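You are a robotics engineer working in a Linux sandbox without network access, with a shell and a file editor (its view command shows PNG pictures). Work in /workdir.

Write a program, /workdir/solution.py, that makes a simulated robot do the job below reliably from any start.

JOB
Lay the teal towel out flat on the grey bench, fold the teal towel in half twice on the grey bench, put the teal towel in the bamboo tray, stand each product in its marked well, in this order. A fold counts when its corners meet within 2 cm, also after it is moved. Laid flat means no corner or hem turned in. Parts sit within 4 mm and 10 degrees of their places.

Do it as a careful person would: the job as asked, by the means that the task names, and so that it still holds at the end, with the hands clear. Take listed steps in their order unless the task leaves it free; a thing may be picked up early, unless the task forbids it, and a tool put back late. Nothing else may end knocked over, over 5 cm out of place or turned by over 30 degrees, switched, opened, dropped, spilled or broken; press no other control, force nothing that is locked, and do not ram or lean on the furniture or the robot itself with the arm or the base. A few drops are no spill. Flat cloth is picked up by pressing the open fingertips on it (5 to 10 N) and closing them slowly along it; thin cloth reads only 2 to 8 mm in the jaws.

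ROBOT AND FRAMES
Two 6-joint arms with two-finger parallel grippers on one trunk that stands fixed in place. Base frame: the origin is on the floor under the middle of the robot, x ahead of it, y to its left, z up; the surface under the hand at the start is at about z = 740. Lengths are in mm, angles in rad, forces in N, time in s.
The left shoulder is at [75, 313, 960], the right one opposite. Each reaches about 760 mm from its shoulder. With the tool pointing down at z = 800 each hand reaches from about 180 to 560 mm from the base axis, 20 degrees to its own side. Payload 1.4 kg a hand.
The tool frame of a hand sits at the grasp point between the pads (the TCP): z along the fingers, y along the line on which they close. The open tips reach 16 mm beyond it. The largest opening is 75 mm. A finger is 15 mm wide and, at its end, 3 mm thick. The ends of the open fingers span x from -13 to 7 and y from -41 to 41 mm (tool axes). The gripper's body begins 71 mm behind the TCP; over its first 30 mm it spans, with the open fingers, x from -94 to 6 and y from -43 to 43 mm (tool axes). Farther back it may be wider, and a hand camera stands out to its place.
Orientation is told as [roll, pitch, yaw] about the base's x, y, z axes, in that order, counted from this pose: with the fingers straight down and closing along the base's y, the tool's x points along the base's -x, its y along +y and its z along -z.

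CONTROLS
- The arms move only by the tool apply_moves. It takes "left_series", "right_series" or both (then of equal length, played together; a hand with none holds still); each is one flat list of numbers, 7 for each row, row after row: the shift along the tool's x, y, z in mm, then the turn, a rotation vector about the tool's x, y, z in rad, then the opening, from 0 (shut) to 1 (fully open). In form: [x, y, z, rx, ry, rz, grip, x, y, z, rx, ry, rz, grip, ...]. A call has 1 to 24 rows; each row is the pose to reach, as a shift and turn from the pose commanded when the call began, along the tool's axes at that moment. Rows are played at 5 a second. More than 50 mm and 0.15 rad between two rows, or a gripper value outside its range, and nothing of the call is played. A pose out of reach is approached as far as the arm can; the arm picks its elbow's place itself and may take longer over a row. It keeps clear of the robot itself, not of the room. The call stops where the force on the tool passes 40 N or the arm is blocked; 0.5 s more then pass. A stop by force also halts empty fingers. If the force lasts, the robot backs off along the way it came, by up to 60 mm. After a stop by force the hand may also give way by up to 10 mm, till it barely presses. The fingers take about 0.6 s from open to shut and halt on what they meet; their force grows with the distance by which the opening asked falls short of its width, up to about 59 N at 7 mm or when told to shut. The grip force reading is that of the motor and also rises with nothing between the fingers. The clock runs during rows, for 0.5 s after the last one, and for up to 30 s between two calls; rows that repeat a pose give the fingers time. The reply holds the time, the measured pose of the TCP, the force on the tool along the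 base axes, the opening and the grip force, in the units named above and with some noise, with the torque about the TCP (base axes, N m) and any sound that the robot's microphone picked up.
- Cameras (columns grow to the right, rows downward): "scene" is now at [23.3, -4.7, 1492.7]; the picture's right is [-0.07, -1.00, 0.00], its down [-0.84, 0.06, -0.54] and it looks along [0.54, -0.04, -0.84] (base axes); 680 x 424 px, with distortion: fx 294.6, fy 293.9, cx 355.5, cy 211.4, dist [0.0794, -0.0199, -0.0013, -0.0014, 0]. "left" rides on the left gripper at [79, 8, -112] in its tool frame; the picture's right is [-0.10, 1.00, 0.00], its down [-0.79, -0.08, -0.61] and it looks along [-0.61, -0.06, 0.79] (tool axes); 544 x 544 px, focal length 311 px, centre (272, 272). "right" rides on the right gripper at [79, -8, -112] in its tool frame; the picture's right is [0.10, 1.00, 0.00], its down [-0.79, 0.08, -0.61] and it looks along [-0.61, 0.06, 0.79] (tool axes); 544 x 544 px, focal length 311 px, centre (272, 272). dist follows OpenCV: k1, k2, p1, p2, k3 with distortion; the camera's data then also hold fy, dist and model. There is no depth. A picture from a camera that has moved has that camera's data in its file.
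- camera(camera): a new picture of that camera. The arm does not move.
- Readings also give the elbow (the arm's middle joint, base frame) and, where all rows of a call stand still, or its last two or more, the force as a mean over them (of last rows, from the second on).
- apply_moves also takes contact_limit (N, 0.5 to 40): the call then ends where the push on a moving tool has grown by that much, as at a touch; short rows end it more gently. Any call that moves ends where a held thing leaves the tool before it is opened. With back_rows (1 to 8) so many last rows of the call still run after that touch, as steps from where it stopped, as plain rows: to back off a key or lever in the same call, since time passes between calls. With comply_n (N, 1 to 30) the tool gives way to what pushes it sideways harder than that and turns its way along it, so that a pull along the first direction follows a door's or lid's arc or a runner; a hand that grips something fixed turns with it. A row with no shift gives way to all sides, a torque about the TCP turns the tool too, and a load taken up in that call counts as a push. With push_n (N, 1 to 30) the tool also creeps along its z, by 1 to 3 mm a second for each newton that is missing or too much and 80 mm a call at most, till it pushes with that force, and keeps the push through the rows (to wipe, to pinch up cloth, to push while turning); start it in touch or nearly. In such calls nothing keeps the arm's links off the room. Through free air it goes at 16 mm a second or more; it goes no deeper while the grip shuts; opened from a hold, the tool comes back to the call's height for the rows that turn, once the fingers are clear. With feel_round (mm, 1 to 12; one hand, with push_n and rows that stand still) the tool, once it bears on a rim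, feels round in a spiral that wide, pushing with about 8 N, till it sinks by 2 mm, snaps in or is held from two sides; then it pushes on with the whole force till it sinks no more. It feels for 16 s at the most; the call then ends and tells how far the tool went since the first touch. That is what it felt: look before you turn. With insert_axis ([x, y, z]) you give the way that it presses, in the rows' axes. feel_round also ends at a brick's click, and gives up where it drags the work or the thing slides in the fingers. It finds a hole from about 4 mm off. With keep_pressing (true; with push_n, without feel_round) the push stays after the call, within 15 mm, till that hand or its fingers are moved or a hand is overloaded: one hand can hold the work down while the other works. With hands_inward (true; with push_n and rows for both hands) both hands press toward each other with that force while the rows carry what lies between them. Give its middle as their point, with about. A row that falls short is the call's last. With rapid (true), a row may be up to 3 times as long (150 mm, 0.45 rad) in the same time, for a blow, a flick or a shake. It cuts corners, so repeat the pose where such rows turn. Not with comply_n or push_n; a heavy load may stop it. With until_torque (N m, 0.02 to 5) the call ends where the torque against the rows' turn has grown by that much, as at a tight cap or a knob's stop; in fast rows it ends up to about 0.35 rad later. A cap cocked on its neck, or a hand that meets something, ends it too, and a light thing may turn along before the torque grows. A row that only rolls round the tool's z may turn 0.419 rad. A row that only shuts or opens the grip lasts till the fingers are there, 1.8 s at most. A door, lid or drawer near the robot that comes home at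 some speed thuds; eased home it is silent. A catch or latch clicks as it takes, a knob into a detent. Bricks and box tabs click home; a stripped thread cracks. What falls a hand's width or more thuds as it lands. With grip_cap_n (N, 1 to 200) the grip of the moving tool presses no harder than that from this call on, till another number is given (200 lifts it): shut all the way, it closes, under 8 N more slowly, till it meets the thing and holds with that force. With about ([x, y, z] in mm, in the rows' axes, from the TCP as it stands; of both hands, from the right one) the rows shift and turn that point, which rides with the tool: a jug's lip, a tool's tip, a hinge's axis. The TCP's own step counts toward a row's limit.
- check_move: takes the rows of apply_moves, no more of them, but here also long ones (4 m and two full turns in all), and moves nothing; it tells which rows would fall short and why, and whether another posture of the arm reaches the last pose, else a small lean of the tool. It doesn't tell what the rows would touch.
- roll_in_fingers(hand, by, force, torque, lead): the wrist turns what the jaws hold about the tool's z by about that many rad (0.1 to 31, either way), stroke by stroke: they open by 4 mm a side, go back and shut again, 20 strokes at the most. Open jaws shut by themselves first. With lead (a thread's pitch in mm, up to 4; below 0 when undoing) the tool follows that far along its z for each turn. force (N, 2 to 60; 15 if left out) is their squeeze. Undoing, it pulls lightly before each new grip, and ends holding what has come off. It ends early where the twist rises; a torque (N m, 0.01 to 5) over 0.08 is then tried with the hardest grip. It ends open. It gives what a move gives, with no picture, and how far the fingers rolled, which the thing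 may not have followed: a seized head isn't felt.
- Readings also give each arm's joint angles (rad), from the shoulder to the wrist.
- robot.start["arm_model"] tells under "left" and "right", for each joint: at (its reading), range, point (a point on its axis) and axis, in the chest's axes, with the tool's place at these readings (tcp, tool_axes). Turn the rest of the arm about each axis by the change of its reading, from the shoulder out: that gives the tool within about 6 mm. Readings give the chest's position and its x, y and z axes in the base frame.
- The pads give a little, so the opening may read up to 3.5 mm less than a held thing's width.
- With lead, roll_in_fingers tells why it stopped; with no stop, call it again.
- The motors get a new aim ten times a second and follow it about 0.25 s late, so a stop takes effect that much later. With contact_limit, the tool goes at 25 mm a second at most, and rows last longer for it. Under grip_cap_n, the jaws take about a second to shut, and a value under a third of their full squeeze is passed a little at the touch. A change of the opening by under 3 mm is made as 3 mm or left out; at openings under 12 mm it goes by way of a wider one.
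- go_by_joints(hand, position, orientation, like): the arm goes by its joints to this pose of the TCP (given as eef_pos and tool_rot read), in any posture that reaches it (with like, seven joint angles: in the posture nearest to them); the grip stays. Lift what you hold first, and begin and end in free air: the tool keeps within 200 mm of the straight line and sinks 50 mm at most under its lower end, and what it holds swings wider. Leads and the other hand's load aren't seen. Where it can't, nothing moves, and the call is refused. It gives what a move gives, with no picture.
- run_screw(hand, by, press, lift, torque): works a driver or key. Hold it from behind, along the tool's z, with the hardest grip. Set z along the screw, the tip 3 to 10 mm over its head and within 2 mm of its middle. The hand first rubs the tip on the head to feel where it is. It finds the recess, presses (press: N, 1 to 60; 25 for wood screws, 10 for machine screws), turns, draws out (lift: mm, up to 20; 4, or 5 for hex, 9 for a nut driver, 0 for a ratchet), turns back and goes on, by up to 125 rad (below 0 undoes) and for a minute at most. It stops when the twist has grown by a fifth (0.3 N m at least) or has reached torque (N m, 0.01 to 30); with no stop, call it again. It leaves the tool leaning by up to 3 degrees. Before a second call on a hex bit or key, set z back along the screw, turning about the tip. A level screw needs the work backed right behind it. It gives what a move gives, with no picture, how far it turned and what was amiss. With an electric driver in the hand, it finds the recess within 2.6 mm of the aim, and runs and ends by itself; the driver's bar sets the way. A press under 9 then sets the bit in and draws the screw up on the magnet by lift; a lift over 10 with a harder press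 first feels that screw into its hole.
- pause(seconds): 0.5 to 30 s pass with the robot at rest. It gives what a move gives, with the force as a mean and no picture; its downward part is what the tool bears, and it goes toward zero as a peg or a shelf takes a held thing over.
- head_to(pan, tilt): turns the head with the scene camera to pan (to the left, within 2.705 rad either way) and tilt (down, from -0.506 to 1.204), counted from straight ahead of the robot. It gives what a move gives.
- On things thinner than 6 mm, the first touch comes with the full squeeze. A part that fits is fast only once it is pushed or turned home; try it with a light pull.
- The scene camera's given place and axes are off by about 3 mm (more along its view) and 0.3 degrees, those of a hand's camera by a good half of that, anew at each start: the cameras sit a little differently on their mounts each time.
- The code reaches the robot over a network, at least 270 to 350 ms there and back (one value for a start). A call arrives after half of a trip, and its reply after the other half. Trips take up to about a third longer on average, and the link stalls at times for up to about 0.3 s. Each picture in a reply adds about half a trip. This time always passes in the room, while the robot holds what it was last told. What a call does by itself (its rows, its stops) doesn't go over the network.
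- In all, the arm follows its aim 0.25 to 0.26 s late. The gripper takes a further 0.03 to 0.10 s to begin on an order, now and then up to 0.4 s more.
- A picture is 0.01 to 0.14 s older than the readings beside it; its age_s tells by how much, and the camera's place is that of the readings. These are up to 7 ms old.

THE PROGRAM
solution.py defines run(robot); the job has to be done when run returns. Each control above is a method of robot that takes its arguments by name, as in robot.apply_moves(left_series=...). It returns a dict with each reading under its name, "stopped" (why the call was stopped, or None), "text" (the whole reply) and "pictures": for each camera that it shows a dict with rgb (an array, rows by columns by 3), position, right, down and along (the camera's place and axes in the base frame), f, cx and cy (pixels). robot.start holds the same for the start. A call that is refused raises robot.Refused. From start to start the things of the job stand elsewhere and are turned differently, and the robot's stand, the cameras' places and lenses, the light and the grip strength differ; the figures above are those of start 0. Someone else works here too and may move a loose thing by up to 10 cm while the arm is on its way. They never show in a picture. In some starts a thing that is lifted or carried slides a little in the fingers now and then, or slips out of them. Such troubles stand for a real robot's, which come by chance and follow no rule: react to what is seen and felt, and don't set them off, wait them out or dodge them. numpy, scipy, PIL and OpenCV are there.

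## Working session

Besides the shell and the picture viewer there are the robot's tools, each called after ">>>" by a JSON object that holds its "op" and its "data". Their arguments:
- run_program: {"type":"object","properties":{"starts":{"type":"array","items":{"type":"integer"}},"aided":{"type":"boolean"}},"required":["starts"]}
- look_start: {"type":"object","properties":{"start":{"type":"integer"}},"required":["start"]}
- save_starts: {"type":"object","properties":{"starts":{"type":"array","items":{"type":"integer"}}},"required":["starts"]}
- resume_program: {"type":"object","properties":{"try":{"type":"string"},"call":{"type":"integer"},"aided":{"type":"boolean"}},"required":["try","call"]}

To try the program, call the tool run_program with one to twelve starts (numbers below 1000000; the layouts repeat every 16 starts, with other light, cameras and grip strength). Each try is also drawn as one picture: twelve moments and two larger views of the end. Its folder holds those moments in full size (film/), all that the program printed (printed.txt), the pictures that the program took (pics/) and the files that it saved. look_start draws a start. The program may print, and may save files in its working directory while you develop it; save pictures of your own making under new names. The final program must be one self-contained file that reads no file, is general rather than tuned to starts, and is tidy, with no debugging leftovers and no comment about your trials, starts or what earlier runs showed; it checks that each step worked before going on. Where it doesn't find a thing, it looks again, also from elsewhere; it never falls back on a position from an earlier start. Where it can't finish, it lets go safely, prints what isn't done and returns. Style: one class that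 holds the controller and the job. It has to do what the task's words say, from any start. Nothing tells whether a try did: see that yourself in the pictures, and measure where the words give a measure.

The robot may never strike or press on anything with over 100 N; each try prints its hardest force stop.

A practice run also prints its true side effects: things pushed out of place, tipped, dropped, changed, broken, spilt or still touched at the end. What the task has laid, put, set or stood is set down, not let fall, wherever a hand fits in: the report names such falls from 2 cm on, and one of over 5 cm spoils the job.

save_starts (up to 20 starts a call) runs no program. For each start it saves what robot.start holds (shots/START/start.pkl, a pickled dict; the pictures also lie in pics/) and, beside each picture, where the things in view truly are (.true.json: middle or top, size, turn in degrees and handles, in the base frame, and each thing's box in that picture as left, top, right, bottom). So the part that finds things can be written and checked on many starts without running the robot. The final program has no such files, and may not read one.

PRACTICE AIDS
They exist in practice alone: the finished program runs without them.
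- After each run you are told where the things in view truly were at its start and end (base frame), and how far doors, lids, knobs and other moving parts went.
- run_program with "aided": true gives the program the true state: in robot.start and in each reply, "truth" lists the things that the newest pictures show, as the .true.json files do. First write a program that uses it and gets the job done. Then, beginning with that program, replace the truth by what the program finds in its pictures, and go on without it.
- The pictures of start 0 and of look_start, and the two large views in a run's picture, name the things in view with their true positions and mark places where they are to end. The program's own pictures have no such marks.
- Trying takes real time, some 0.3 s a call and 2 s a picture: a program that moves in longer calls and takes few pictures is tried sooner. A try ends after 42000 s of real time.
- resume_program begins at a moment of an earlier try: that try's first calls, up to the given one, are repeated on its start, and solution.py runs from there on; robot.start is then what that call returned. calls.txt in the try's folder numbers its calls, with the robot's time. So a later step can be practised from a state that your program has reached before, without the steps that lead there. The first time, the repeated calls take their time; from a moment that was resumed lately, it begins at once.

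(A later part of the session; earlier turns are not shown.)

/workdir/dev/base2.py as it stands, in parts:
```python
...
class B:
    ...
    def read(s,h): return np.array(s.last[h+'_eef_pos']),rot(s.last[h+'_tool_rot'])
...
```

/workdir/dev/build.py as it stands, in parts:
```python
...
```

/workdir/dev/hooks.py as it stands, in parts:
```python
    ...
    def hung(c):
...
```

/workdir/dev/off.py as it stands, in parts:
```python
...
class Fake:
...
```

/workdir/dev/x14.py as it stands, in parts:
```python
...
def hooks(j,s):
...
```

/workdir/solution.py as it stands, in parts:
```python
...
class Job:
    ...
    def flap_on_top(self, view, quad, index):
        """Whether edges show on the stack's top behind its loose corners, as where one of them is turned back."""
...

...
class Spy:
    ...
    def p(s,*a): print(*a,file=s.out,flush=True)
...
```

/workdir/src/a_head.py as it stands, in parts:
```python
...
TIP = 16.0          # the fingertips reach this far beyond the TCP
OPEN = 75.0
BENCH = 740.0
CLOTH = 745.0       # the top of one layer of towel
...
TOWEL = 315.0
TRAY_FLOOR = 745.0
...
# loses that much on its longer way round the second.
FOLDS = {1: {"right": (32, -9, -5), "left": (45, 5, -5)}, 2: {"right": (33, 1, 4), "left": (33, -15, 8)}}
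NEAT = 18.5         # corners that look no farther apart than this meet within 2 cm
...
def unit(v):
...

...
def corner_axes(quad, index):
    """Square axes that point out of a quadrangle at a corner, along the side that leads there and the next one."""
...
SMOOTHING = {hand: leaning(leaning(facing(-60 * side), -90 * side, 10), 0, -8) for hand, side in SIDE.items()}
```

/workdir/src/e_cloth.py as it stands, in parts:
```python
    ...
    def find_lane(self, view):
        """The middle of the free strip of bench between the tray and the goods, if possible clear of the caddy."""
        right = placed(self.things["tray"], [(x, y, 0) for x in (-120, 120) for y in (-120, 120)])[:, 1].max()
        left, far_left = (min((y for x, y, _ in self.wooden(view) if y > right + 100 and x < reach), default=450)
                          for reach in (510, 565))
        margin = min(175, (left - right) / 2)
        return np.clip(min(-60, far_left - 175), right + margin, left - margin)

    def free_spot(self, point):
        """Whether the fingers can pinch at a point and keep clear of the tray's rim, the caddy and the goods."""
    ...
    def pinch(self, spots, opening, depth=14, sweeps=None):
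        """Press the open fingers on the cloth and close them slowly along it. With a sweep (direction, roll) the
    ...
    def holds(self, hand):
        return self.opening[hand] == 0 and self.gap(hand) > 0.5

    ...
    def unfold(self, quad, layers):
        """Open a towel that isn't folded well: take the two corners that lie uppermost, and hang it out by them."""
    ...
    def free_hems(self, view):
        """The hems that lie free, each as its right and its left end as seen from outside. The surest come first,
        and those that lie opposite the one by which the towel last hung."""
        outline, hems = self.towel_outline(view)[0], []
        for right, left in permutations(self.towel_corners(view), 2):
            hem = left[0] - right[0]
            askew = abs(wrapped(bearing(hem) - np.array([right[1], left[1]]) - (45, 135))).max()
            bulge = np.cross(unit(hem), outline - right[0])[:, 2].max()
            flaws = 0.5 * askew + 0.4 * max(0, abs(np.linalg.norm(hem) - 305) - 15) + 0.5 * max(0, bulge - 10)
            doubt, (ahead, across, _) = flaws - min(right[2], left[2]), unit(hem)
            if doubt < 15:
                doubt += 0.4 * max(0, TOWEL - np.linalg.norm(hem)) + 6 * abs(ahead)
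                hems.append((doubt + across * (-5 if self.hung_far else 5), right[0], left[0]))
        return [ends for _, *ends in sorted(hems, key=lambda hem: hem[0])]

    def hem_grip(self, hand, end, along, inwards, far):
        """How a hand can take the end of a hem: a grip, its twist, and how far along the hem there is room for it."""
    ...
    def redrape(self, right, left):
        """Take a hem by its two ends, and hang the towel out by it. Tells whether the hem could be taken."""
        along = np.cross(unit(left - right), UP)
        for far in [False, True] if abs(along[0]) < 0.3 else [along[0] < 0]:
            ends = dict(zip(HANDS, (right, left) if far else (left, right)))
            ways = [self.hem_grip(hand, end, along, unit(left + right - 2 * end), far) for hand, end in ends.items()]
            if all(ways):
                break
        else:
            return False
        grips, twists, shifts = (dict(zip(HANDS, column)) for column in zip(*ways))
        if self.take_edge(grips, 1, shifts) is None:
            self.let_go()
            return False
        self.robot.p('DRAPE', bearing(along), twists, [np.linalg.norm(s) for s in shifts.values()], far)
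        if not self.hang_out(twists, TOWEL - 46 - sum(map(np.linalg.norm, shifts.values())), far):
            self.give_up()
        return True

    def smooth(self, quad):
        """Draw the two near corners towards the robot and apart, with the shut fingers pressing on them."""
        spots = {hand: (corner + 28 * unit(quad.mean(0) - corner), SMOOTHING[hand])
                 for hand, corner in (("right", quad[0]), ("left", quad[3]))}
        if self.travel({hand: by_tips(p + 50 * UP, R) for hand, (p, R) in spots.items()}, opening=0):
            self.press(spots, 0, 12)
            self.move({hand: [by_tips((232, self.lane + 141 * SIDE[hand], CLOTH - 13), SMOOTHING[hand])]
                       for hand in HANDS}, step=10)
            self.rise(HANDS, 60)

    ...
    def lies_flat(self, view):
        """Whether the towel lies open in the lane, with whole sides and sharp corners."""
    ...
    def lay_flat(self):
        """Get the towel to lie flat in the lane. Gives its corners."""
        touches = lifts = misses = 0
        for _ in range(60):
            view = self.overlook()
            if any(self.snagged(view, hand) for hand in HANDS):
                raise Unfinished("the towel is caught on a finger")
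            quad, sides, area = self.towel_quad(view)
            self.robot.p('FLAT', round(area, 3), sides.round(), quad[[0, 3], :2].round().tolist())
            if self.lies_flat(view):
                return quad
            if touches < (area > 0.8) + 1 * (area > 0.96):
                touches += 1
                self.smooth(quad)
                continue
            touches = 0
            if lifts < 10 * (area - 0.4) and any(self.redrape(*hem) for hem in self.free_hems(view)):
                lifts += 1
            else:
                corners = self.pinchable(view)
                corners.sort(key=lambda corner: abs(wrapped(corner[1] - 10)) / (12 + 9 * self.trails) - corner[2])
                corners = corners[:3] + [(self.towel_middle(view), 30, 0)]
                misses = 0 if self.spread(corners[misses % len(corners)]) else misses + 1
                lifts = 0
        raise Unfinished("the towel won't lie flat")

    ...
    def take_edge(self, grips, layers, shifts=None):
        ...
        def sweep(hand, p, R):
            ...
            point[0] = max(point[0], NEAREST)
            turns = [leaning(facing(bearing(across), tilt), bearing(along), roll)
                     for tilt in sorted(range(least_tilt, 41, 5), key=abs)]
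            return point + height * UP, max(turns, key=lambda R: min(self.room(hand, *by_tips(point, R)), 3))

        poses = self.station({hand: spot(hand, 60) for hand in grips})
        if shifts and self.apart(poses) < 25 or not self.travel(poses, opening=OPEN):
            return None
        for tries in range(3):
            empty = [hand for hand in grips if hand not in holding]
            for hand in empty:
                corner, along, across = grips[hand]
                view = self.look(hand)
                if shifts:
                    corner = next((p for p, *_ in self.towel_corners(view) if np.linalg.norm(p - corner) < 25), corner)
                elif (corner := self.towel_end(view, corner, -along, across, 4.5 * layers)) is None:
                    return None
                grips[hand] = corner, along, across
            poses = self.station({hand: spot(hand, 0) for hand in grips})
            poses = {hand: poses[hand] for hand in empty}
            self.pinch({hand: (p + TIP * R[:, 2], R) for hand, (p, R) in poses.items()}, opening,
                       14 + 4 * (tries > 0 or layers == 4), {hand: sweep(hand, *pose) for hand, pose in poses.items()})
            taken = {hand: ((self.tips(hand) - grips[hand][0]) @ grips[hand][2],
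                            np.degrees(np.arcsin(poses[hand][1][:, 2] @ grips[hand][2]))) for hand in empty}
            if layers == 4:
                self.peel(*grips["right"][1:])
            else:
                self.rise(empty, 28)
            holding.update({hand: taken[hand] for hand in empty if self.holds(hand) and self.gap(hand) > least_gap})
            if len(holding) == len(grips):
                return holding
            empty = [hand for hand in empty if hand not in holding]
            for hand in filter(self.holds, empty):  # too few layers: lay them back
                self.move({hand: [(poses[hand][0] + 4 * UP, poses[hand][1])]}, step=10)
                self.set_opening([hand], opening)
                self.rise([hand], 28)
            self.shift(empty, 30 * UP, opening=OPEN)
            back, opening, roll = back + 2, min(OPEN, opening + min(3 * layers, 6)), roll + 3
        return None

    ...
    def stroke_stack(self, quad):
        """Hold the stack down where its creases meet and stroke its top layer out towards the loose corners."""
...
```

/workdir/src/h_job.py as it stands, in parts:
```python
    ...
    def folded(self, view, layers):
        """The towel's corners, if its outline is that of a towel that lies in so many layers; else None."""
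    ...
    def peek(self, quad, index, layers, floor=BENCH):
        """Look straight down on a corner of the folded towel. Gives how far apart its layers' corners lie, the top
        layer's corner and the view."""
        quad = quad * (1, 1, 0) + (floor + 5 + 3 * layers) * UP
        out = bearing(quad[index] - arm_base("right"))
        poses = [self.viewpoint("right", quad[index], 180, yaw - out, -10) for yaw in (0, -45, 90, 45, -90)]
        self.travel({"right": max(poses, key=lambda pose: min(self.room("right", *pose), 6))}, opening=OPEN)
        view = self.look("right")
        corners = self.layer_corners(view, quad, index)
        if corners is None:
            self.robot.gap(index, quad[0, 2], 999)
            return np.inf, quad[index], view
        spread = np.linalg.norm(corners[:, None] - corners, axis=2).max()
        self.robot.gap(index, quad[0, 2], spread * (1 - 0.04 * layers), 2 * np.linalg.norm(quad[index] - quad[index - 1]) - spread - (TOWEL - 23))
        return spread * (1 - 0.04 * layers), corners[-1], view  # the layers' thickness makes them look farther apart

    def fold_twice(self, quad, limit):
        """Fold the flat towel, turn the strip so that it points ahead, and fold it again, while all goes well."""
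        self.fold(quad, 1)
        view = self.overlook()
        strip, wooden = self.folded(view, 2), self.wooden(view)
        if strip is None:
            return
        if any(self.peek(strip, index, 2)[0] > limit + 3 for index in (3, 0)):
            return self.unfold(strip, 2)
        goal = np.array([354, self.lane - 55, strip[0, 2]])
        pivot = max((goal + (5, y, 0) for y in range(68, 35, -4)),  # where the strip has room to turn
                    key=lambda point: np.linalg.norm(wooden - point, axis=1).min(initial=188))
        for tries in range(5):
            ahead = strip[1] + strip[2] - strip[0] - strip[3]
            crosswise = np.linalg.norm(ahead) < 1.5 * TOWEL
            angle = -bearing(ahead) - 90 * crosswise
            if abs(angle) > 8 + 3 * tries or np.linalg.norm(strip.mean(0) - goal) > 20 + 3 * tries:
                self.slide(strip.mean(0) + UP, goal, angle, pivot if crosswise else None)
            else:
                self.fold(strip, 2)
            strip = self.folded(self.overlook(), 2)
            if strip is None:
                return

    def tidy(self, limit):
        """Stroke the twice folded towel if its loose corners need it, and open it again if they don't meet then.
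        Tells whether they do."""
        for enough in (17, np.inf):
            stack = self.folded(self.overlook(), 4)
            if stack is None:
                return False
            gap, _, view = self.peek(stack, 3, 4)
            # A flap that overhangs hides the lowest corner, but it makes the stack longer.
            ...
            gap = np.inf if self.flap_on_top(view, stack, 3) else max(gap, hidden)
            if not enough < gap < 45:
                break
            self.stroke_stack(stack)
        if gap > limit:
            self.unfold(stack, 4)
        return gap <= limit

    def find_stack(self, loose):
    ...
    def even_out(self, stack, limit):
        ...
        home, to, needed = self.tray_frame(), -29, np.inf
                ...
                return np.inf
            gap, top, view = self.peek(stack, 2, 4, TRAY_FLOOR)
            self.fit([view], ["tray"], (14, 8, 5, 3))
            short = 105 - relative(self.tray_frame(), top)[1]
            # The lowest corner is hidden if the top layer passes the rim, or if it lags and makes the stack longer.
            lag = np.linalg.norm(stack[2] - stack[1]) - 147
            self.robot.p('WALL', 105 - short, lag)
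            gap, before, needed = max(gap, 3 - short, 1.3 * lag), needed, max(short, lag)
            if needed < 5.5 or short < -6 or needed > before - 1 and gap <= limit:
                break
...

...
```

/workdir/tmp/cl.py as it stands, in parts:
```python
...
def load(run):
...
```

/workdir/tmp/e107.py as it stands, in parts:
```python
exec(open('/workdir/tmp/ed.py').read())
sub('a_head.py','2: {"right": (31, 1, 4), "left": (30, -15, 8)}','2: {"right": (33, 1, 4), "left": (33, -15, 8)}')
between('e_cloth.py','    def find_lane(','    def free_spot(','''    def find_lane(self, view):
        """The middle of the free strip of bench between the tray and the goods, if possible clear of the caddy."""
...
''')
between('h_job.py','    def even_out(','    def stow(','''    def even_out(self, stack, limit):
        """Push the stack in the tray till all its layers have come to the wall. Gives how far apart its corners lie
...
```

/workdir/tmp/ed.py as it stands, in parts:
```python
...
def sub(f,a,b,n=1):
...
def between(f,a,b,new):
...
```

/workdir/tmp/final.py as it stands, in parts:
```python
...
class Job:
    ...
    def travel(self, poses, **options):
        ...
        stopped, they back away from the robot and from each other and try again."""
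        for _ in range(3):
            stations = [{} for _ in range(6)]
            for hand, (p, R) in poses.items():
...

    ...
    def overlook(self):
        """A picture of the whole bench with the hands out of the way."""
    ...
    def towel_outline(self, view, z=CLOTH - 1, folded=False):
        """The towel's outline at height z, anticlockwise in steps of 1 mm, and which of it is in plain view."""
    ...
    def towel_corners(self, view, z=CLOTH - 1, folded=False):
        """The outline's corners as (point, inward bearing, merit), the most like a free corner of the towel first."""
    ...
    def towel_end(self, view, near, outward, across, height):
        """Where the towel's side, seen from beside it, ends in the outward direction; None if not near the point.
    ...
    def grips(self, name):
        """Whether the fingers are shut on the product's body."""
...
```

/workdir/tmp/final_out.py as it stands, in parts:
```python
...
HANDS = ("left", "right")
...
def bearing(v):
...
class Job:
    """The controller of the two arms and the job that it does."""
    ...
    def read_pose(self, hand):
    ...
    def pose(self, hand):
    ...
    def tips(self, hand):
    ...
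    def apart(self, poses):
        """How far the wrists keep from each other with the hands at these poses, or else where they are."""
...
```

```bash
cd /workdir && cat runs/09[5-9]*/printed.txt runs/10*/printed.txt | grep -oE "D-?[0-9]+:[0-9]+,[0-9]+s? [0-9]+" | sed 's/D//' | sort -n | tr '\n' ';'; cat > tmp/ap.py <<'EOF'
exec(open('/workdir/dev/off.py').read())
R=[]
for d in sorted(glob.glob('/workdir/runs/09[5-9]*/log.pkl')+glob.glob('/workdir/runs/10*/log.pkl')):
    st,log=pickle.load(open(d,'rb'))
    try: f=Fake(st if 'left_eef_pos' in st else next(q[2] for q in log if 'left_eef_pos' in q[2]))
    except StopIteration: continue
    j=Job(f)
    for n,k,r,state,where,i in log:
        if 'left_eef_pos' in r: j.reading=r
        if n!='apply_moves': continue
        j.errors,j.mounts,j.things,_=pickle.loads(state)
        a=j.apart({h:j.pose(h) for h in HANDS}); b='other arm' in r['text']
        if a<110 or b: R.append((d.split('/')[-2],i,'/'.join(where[:5]),a,b,bearing(j.tips('left')-j.tips('right')),{h:j.read_pose(h) for h in HANDS}))
pickle.dump(R,open('/workdir/tmp/ap.pkl','wb'))
print(); print('blocked',np.sort([x[3] for x in R if x[4]]).round())
print('bearing',np.sort([x[5] for x in R if x[4]]).round())
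import collections
for key in ('hang_out','fold','stroke','take_corner','redrape','unfold'):
    q=[x[3] for x in R if not x[4] and key in x[2] and (key!='redrape' or 'pinch' in x[2])]; print(key,len(q),np.sort(q)[:25].round())
print([(round(x[5]),round(x[3])) for x in R if not x[4] and x[2].startswith('pinch/take_edge/redrape') or x[2].startswith('play/pinch/take_edge/redrape')])
EOF
python3 tmp/ap.py
```

```text
-179:4,7 98;-178:4,4 97;-178:4,4 98;-178:7,4 84;-177:4,4s 91;-176:4,5s 97;-176:5,4 99;-176:5,5 54;-175:4,5s 89;-175:5,5s 97;-174:4,5 98;-174:4,5s 97;-173:4,5s 98;-172:4,4s 97;-172:4,6s 91;-171:4,5 98;-166:2,4s 98;-166:3,4 98;-158:4,5 72;-109:2,4 98;-94:4,4 99;-89:4,2 90;-83:4,3 43;-11:4,4s 94;-1:4,4 98;-1:4,6s 55;-1:5,4 69;0:5,4 97;0:5,5 96;1:1,4 45;1:1,4 47;1:4,1 44;1:5,5 58;2:1,4 32;2:4,4 100;2:4,6 98;2:5,4 99;2:8,4 98;3:3,1 40;3:4,4 99;3:4,5 97;4:4,5 76;9:5,4s 100;162:9,4s 65;164:4,5 90;168:4,4 97;170:4,4 89;174:5,2 99;176:4,5s 99;176:5,5 99;177:3,4 98;177:4,5s 95;178:8,6 85;179:4,5 98;179:5,4s 94;
blocked [-26. -24. -24. -23. -17. -17. -10.  -9.  -8.  -7.  -6.  -3.  -3.  -3.  -2.  -1.   1.   1.   3.   3.   3.   4.   5.   9.  11.  11.  12.  15.  16.  16.  17.  20.  20.  22.  23.  24.  26.  26.  26.
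  27.  28.  29.  30.  31.  31.  32.  32.  32.  32.  32.  32.  33.  33.  33.  33.  33.  33.  35.  35.  35.  35.  36.  36.  37.  38.  38.  38.  39.  39.  40.  40.  40.  40.  40.  40.  41.  42.  42.
  43.  43.  43.  43.  43.  43.  44.  44.  44.  45.  45.  45.  46.  46.  46.  47.  47.  47.  47.  47.  48.  49.  53.  54.  55.]
bearing [-180. -179. -179. -179. -179. -179. -177. -177. -177. -177. -177. -177. -176. -173. -172. -172. -170. -169. -169.   -5.   -3.   -3.   -2.   -1.   -1.    0.    1.    1.    2.    3.    4.    4.    4.
    4.    6.    6.    6.    7.    8.    9.    9.    9.   12.   13.   13.   14.   14.   14.   15.   16.   16.   17.   17.   18.   20.  109.  110.  145.  145.  152.  156.  158.  159.  160.  161.  162.
  163.  163.  165.  165.  166.  166.  166.  167.  167.  168.  168.  168.  169.  170.  171.  171.  171.  171.  172.  172.  173.  173.  173.  176.  177.  177.  177.  177.  178.  179.  179.  179.  179.
  180.  180.  180.  180.]
hang_out 223 [32. 36. 39. 41. 41. 43. 43. 44. 45. 45. 46. 46. 46. 46. 46. 47. 47. 48. 49. 49. 49. 50. 51. 51. 52.]
fold 767 [ 8.  8. 10. 11. 17. 18. 21. 21. 23. 23. 26. 26. 27. 28. 28. 29. 30. 31. 32. 32. 32. 32. 33. 33. 33.]
stroke 134 [12. 17. 19. 23. 28. 30. 30. 31. 31. 32. 34. 34. 34. 35. 35. 35. 35. 35. 36. 36. 36. 36. 36. 37. 37.]
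take_corner 400 [ 2.  3.  5.  5.  6.  8. 11. 11. 11. 12. 12. 13. 13. 13. 13. 14. 14. 14. 14. 15. 15. 15. 15. 15. 15.]
redrape 190 [30. 31. 31. 32. 34. 34. 34. 35. 35. 35. 36. 36. 36. 36. 36. 36. 37. 37. 37. 37. 37. 37. 37. 37. 38.]
unfold 47 [ 8.  8. 10. 11. 17. 18. 21. 21. 23. 26. 26. 27. 28. 28. 39. 46. 47. 50. 50. 50. 51. 56. 57. 57. 57.]
[(101, 53), (89, 72), (99, 55), (86, 85), (90, 67), (86, 57), (84, 57), (89, 56), (104, 43), (93, 64), (95, 70), (94, 55), (100, 43), (94, 74), (93, 36), (95, 37), (95, 54), (94, 64), (92, 93), (90, 88), (-2, 31), (-1, 32), (-8, 40), (-6, 38), (94, 60), (11, 39), (12, 44), (13, 55), (90, 43), (90, 55), (90, 50), (93, 35), (91, 71), (7, 36), (7, 38), (13, 40), (17, 35), (18, 37), (85, 40), (86, 96), (94, 71), (97, 34), (97, 60), (98, 67), (92, 37), (92, 40), (91, 49), (95, 57), (89, 61), (87, 53), (1, 42), (1, 41), (2, 41), (95, 58), (83, 60), (87, 59), (91, 61), (93, 71), (92, 61), (93, 63), (160, 62), (-2, 61), (0, 52), (4, 52), (89, 60), (2, 45), (3, 44), (9, 44), (94, 64), (93, 58), (93, 56), (18, 56), (18, 58), (19, 59), (19, 60), (19, 60), (19, 60), (20, 60), (20, 60), (29, 43), (31, 65), (31, 65), (31, 65), (31, 65), (31, 65), (31, 65), (31, 65), (31, 65), (90, 80), (30, 31), (32, 30), (14, 52), (18, 41), (93, 72), (107, 42), (-3, 57), (85, 81), (95, 54), (91, 51), (-175, 36), (-175, 37), (-179, 48), (79, 57), (78, 57), (78, 53), (162, 55), (161, 45), (160, 45), (155, 47), (158, 47), (158, 48), (151, 53), (70, 55), (89, 50), (88, 48), (98, 60), (161, 45), (91, 99), (92, 43), (91, 42), (91, 50), (91, 46), (94, 69), (93, 50), (91, 51), (68, 94), (63, 103), (65, 107), (6, 66), (90, 101), (95, 54), (90, 55), (95, 53), (94, 54), (94, 53), (94, 54), (95, 54), (88, 39), (86, 75), (88, 38), (108, 48), (78, 41), (81, 68), (80, 59), (99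, 34), (90, 65), (89, 62), (75, 37), (96, 83), (92, 49), (90, 48), (92, 60), (93, 58), (91, 44), (87, 49), (87, 44), (83, 67), (88, 63), (86, 63), (85, 56), (73, 51), (92, 65), (17, 61), (17, 62), (18, 63), (18, 62), (18, 63), (18, 63), (18, 63), (18, 63), (16, 56), (16, 56), (16, 58), (17, 59), (17, 59), (17, 59), (17, 59), (17, 59), (14, 36), (14, 36), (14, 36), (14, 37), (14, 37), (14, 37), (14, 34), (14, 35), (90, 73), (91, 41), (91, 49), (91, 45)]
```

```bash
cd /workdir && rm -rf src_bak_107 && cp -r src src_bak_107 && cat dev/hooks.py | head -120; cat dev/x32.py dev/x40.py; grep -n "def overlook" -A14 src/c_see.py; grep -n "holds(" src/[cfg]*.py
```

```text
ORD={}
def fmt(x): return str(np.round(x).astype(int).tolist()).replace(' ','')
def towel_hooks(j,s,limit):
    def corners(): return np.array(s.truth['teal towel']['own_corners'])
    def tw(layers,q,L,a): s.p('TW',layers,q.round().tolist(),L.round(),round(a,3),corners().tolist()); ORD['q']=q; s.mark('tw%d'%s.n)
    def gap(i,h,g,hid=0):
        c=corners(); s.p('PEEK',{11:'f1',17:'f2',22:'tray'}[round(h-BENCH)],'right',s.n,g)
        if h==BENCH+11:
            if i==3:
                r=np.argsort(c[:,1]); R=sorted(r[:2],key=lambda i:c[i,2]); Lf=sorted(r[2:],key=lambda i:c[i,2]); ORD['o']=[R[0],R[1],Lf[1],Lf[0]]
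                A,B,C,D=c[ORD['o']]; u=unit(at_height(A+B-C-D,0)); F=np.array([u,np.cross(u,UP)]).T
                print('f1',fmt([(B-A)@F,(C-D)@F*[-1,1]]),end='')
            print(' m%.0f'%g,end='' if i==3 else '|')
        else:
            A,B,C,D=c[ORD.get('o',[0,1,2,3])]; q=ORD['q']; q=np.roll(q,3-np.linalg.norm(q-c.mean(0),axis=1).argmin(),0); yaw=bearing(q[1]+q[2]-q[0]-q[3]); F=np.array([-heading(yaw),heading(yaw+90)]).T
            x=fmt(np.array([B-A,C-A,D-A])@F); d=np.linalg.norm(c[:,None,:2]-c[:,:2],axis=-1).max()
            print('TRAY' if h==BENCH+22 else '',x,'%.0f m%.0f h%.0f'%(d,g,hid),end='|')
    def again():
        print('AGAIN',int(j.reading['clock']),end=' '); s.mark('again%d'%s.n)
    def held(c):
        h='left' if j.holds('left') or j.pose('left')[0][2]<880 else 'right'
        s.p('HOLD',h,s.n,round(c[2]),j.gap(h)); ORD['new']=h
        print('%s%d/%.0f'%(h[0].upper(),c[2],j.gap(h)),end='')
    def hung(c):
        T=corners(); d=np.linalg.norm(T-j.tips('right'),axis=1); k=d.argmin(); s.p('HANG',s.n,d.round(),c)
        if ORD.pop('new',0)=='right': print('n%d'%(d<60).sum(),end='')
        if c is None: print('.',end='')
        else:
            e=np.linalg.norm(T[:,:2]-c[0][:2],axis=1); print('+' if e.min()<18 and (e.argmin()-k)%2 else '-',end='')
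    def top(h,o): print('%s%d:%.0f'%(h[0],o,j.gap(h)),end=' ')
    s.__dict__.update(top=top,tw=tw,gap=gap,again=again,held=held,hung=hung)
    p=s.p
    def guard(*a):
        p(*a)
        if a[0]=='DRAPE': print('D%d:%.0f,%.0f'%(a[1],j.gap('left'),j.gap('right'))+'s'*int(sum(a[3])>0),end='')
        if a[0]=='FOLDGAP': print('g%.0f,%.0f'%(j.gap('left'),j.gap('right')),end='')
        if a[0] in('PUSH','WALL'):
            t=s.truth['bamboo tray']; c=relative([*t['centre'][:2],squared(t['yaw'])],corners()[ORD.get('o',[0,1,2,3])])
            if a[0]=='WALL': print('A%.0f D%.0f/%.0f lag%.0f z%.0f'%(c[0,1],c[3,1],a[1],a[2],c[3,2]),end='|')
        if a[0]=='BACK': print('BACK%.0f'%a[1],end=' ')
        if a[0]=='FLAT':
            print(' %d'%(100*a[1]),end=' ')
            if j.reading['clock']>limit: raise RuntimeError('long')
    s.p=guard
def main(j,s):
    towel_hooks(j,s,700)
    j.calibrate(); s.mark('cal')
    print(j.do_towel(),int(j.reading['clock']),end=' '); s.mark('stowed')
def main(j,s):
    p=s.p
    def tw(layers,q,L,a): p('TW',layers,q.round().tolist(),L.round(),round(a,3),[[0]]); s.mark('tw%d'%s.n)
    def gap(i,h,g,hid=0):
        k={11:'f1',17:'f2',22:'tray'}[round(h-BENCH)]; p('PEEK',k,'right',s.n,g); print(k,'%.0f'%g+(' h%.0f'%hid)*(k=='f2'),end='|')
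    def again(): print('AGAIN',int(j.reading['clock']),end=' '); s.mark('again%d'%s.n)
    def held(c):
        h='left' if j.holds('left') or j.pose('left')[0][2]<880 else 'right'; print('%s%d/%.0f'%(h[0].upper(),c[2],j.gap(h)),end='')
    def hung(c): print('.' if c is None else '+',end='')
    def top(h,o): print('%s%.0f'%(h[0],j.gap(h)),end=' ')
    def note(name,*a): p('NOTE',name,*a); ORD['n']=ORD.get('n',0)+(not a)
    def found(name,pose,scores): p('FOUND',name,pose,scores.round(2).tolist())
    def done(name,tilt,ok): print(name[:2],ORD.pop('n',0),*([] if ok else ['no']),end='|'); s.mark('done%d'%s.n)
    def guard(*a):
        p(*a)
        if a[0]=='DRAPE': print('D',end='')
        if a[0] in('WALL','BACK'): print(a[0][0]+'%.0f'%a[1],end=' ')
        if a[0]=='FLAT':
            print(' %d'%(100*a[1]),end=' ')
            if j.reading['clock']>1400: raise RuntimeError('long')
    s.__dict__.update(top=top,tw=tw,gap=gap,again=again,held=held,hung=hung,note=note,found=found,done=done,p=guard)
    j.run(); print(int(j.reading['clock']))
33:    def overlook(self):
34-        """A picture of the whole bench with the hands out of the way."""
35-        self.park()
36-        return self.look("scene")
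37-
38-    def arm_parts(self, hand, own_view):
39-        """Points whose convex hulls cover the arm; for its own camera only the gripper."""
40-        p, R = self.pose(hand)
41-        half = self.gap(hand) / 2
42-        parts = [[(x, y, z) for x in (12, -96) for y in (-46, 46) for z in (-66, -130)]]
43-        for side in (-1, 1):
44-            parts.append([(x, side * (half + y), 17) for x in (6, -8) for y in (-2, 4)]
45-                         + [(x, side * (half + y), z) for x in (12, -82) for y in (-2, 27) for z in (-48, -72)])
46-        parts = [np.array(part) @ R.T + p for part in parts]
47-        if not own_view:
src/g_place.py:93:        return self.holds("left") and abs(self.gap("left") + 1.2 - 2 * SHAPES[name][0]) < 3
src/g_place.py:122:        if self.holds("left"):
```

```bash
cd /workdir && cat > tmp/e108.py <<'EOF'
exec(open('/workdir/tmp/ed.py').read())
sub('a_head.py','"right": (32, -9, -5), "left": (45, 5, -5)}','"right": (32, -10, -5), "left": (46, 6, -5)}')
sub('e_cloth.py','self.gap(hand) > 0.5','self.gap(hand) > 1.3')
sub('e_cloth.py','''        return np.clip(min(-60, far_left - 175), right + margin, left - margin)''',
'''        lane = np.clip(-60, right + margin, left - margin)
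        return np.clip(far_left - 175, right + margin - 12, lane)''')
sub('e_cloth.py','''        """The hems that lie free, each as its right and its left end as seen from outside. The surest come first,
        and those that lie opposite the one by which the towel last hung."""''','''        """The hems that lie free and across the lane, each as its right and its left end as seen from outside. The
        surest come first, and those that lie opposite the one by which the towel last hung."""''')
sub('e_cloth.py','if doubt < 15:','if doubt < 15 and abs(ahead) < 0.55:')
sub('e_cloth.py','''        for far in [False, True] if abs(along[0]) < 0.3 else [along[0] < 0]:
            ends = dict(zip(HANDS, (right, left) if far else (left, right)))
            ways = [self.hem_grip(hand, end, along, unit(left + right - 2 * end), far) for hand, end in ends.items()]
            if all(ways):
                break
        else:
            return False
''','''        far = along[0] < 0
        ends = dict(zip(HANDS, (right, left) if far else (left, right)))
        ways = [self.hem_grip(hand, end, along, unit(left + right - 2 * end), far) for hand, end in ends.items()]
        if not all(ways):
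            return False
''')
sub('e_cloth.py','''        spots = {hand: (corner + 28 * unit(quad.mean(0) - corner), SMOOTHING[hand])''','''        cramped = not self.free_spot(np.array([530, self.lane + 140, CLOTH]))  # then the towel has to come nearer
        spots = {hand: (corner + 28 * unit(quad.mean(0) - corner) + (16 * cramped, 0, 0), SMOOTHING[hand])''')
sub('e_cloth.py','''            if self.lies_flat(view):
''','''            if self.lies_flat(view) and (touches or quad[:, 0].max() < 530):
''')
sub('e_cloth.py','''                if shifts:
                    corner = next((p for p, *_ in self.towel_corners(view) if np.linalg.norm(p - corner) < 25), corner)
                elif (corner := self.towel_end(view, corner, -along, across, 4.5 * layers)) is None:
                    return None
                grips[hand] = corner, along, across
''','''                seen = None if shifts else self.towel_end(view, corner, -along, across, 4.5 * layers)
                if seen is None and layers == 1:
                    seen = next((p for p, *_ in self.towel_corners(view) if np.linalg.norm(p - corner) < 25),
                                corner if shifts else None)
                if seen is None:
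                    return None
                grips[hand] = seen, along, across
''')
sub('e_cloth.py','''            self.pinch({hand: (p + TIP * R[:, 2], R) for hand, (p, R) in poses.items()}, opening,
                       14 + 4 * (tries > 0 or layers == 4), {hand: sweep(hand, *pose) for hand, pose in poses.items()})
''','''            self.pinch({hand: (p + TIP * R[:, 2], R) for hand, (p, R) in poses.items()}, opening,
                       18 if roll > 12 else 14, {hand: sweep(hand, *pose) for hand, pose in poses.items()})
''')
sub('e_cloth.py','''        for tries in range(3):
            empty =''','''        for _ in range(3):
            empty =''')
sub('e_cloth.py','''            back, opening, roll = back + 2, min(OPEN, opening + min(3 * layers, 6)), roll + 3
''','''            if layers == 1:  # both fingers are to bear on the cloth
                back, across_by, roll = back + 3, across_by + 3, max(roll - 4, 0)
            else:
                back, opening, roll = back + 2, min(OPEN, opening + 6), roll + 3
''')
sub('h_job.py','''            self.robot.gap(index, quad[0, 2], 999)
''','''            self.robot.gap(index, quad[0, 2], 999)
''')
sub('h_job.py',', 2 * np.linalg.norm(quad[index] - quad[index - 1]) - spread - (TOWEL - 23))',')')
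sub('h_job.py','''    def fold_twice(self''','''    def overhang(self, scene, stack, index, gap):
        """How far the upper layers of a stack pass its lowest corner, which they hide then, along its two sides. They
        make the stack longer by that much, and wider at its loose end."""
        out, aside, _ = corner_axes(stack, index) @ self.towel_outline(scene, BENCH + 12)[0].T
        length = np.ptp(out[aside > aside.max() - 55])
        loose_end, creased_end = np.ptp(aside[out > out.max() - 55]), np.ptp(aside[out < out.min() + 45])
        self.robot.p('HID', length - 0.3 * gap - 152, loose_end - creased_end / 2 - 79)
        return np.array([length - 0.3 * gap - 152, loose_end - creased_end / 2 - 79])

    def fold_twice(self''')
between('h_job.py','''        for enough in (17, np.inf):''','''            if not enough < gap < 45:''','''        for enough, flattened in ((17, 0), (np.inf, 4)):  # a stroked stack is lower, so it looks smaller
            scene = self.overlook()
            stack = self.folded(scene, 4)
            if stack is None:
                return False
            gap, _, view = self.peek(stack, 3, 4)
            hidden = np.linalg.norm((self.overhang(scene, stack, 3, gap) + flattened).clip(0))
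            worst = np.inf if self.flap_on_top(view, stack, 3) else max(gap, hidden)
''')
sub('h_job.py','''            if not enough < gap < 45:
                break
            self.stroke_stack(stack)
        if gap > limit:
            self.unfold(stack, 4)
        return gap <= limit
''','''            if gap < enough or worst > 45:
                break
            self.stroke_stack(stack)
        if worst > limit:
            self.unfold(stack, 4)
        return worst <= limit
''')
sub('h_job.py','''            gap, top, view = self.peek(stack, 2, 4, TRAY_FLOOR)
''','''            scene = self.overlook()
            gap, top, view = self.peek(stack, 2, 4, TRAY_FLOOR)
''')
sub('h_job.py','''            # The lowest corner is hidden if the top layer passes the rim, or if it lags and makes the stack longer.
            lag = np.linalg.norm(stack[2] - stack[1]) - 147
''','''            lag, aside = self.overhang(scene, stack, 2, gap)
''')
sub('h_job.py','''            gap, before, needed = max(gap, 3 - short, 1.3 * lag), needed, max(short, lag)
''','''            gap = max(gap, np.hypot(max(lag + 5, 3 - short, 0), max(aside, 0)))
            before, needed = needed, max(short, lag - 1)
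''')
sub('../dev/hooks.py',"'%.0f m%.0f h%.0f'%(d,g,hid),end='|')","'%.0f m%.0f'%(d,g),end=' ')")
sub('../dev/hooks.py',"        if a[0]=='BACK'","        if a[0]=='HID': print('h%.0f,%.0f'%a[1:],end='|')\n        if a[0]=='BACK'")
sub('../dev/hooks.py',"'A%.0f D%.0f/%.0f lag%.0f z%.0f'%(c[0,1],c[3,1],a[1],a[2],c[3,2])","'A%.0f D%.0f/%.0f'%(c[0,1],c[3,1],a[1])")
sub('../dev/x40.py',"+(' h%.0f'%hid)*(k=='f2'),end='|')",",end='|')")
sub('../dev/x40.py',"        if a[0]=='DRAPE'","        if a[0]=='HID': print('h%.0f,%.0f'%a[1:],end='|')\n        if a[0]=='DRAPE'")
sub('../dev/x40.py',">1400",">2600")
EOF
cat tmp/ed.py; python3 tmp/e108.py && python3 dev/final.py && sed -n '/def tidy/,/def find_stack/p;/def even_out/,/def stow/p' solution.py; python3 tmp/lane.py 2>&1 | tail -20
```

```text
import re
def sub(f,a,b,n=1):
    f='/workdir/src/'+f; s=open(f).read(); assert s.count(a)>=1,(f,a[:60]); assert n==0 or s.count(a)==n,(f,a[:60],s.count(a)); open(f,'w').write(s.replace(a,b))
def between(f,a,b,new):
    f='/workdir/src/'+f; s=open(f).read(); i=s.index(a); k=s.index(b,i) if b else len(s); open(f,'w').write(s[:i]+new+s[k:])
2011 lines; long: []
    def tidy(self, limit):
        """Stroke the twice folded towel if its loose corners need it, and open it again if they don't meet then.
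        Tells whether they do."""
        for enough, flattened in ((17, 0), (np.inf, 4)):  # a stroked stack is lower, so it looks smaller
            scene = self.overlook()
            stack = self.folded(scene, 4)
            if stack is None:
                return False
            gap, _, view = self.peek(stack, 3, 4)
            hidden = np.linalg.norm((self.overhang(scene, stack, 3, gap) + flattened).clip(0))
            worst = np.inf if self.flap_on_top(view, stack, 3) else max(gap, hidden)
            if gap < enough or worst > 45:
                break
            self.stroke_stack(stack)
        if worst > limit:
            self.unfold(stack, 4)
        return worst <= limit

    def find_stack(self, loose):
    def even_out(self, stack, limit):
        """Push the stack in the tray till all its layers have come to the wall. Gives how far apart its corners lie
        then. If that is over the limit, the towel is spread out again."""
        home, to, needed = self.tray_frame(), -29, np.inf
        for _ in range(4):
            stack = self.push_stack(stack, to, home)
            if stack is None:
                return np.inf
            scene = self.overlook()
            gap, top, view = self.peek(stack, 2, 4, TRAY_FLOOR)
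            self.fit([view], ["tray"], (14, 8, 5, 3))
            short = 105 - relative(self.tray_frame(), top)[1]
            lag, aside = self.overhang(scene, stack, 2, gap)
            gap = max(gap, np.hypot(max(lag + 5, 3 - short, 0), max(aside, 0)))
            before, needed = needed, max(short, lag - 1)
            if needed < 5.5 or short < -6 or needed > before - 1 and gap <= limit:
                break
            if short < 30:  # a stack that hardly moved gets the same push again
                to = min(to + needed, -10)
        if gap > limit:
            self.spread((at_height(stack[2], TRAY_FLOOR + 20), bearing(stack[0] - stack[2]), 10), stacked=True)
        return gap

    def stow(self, limit):
14 old -60 new -60 right -309 left 168.0 [476. 168.]
15 old -60 new -60 right -292 left 152.0 [462. 152.]
0 old -60 new -60 right -258 left 164.0 [416. 164.]
1 old -41 new -41 right -216 left 148.0 [438. 148.]
2 old -35 new -37 right -208 left 138.0 [444. 138.]
3 old -106 new -107 right -270 left 174.0 [562.  58.]
4 old -60 new -60 right -290 left 124.0 [442. 124.]
5 old -60 new -60 right -298 left 122.0 [462. 122.]
6 old -56 new -56 right -231 left 150.0 [562. 124.]
7 old -60 new -60 right -287 left 118.0 [448. 118.]
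8 old -60 new -60 right -245 left 156.0 [442. 156.]
9 old -120 new -123 right -293 left 106.0 [536.  52.]
10 old -60 new -60 right -300 left 144.0 [426. 144.]
11 old -71 new -56 right -219 left 146.0 [548.  76.]
12 old -77 new -77 right -257 left 98.0 [442.  98.]
13 old 69 new 69 right -106 left 248.0 [438. 248.]
```

```bash
cd /workdir && sed -i 's/towel_hooks(j,s,700)/towel_hooks(j,s,850)/' dev/x32.py && python3 dev/build.py x32
```

```text
(no output)
```

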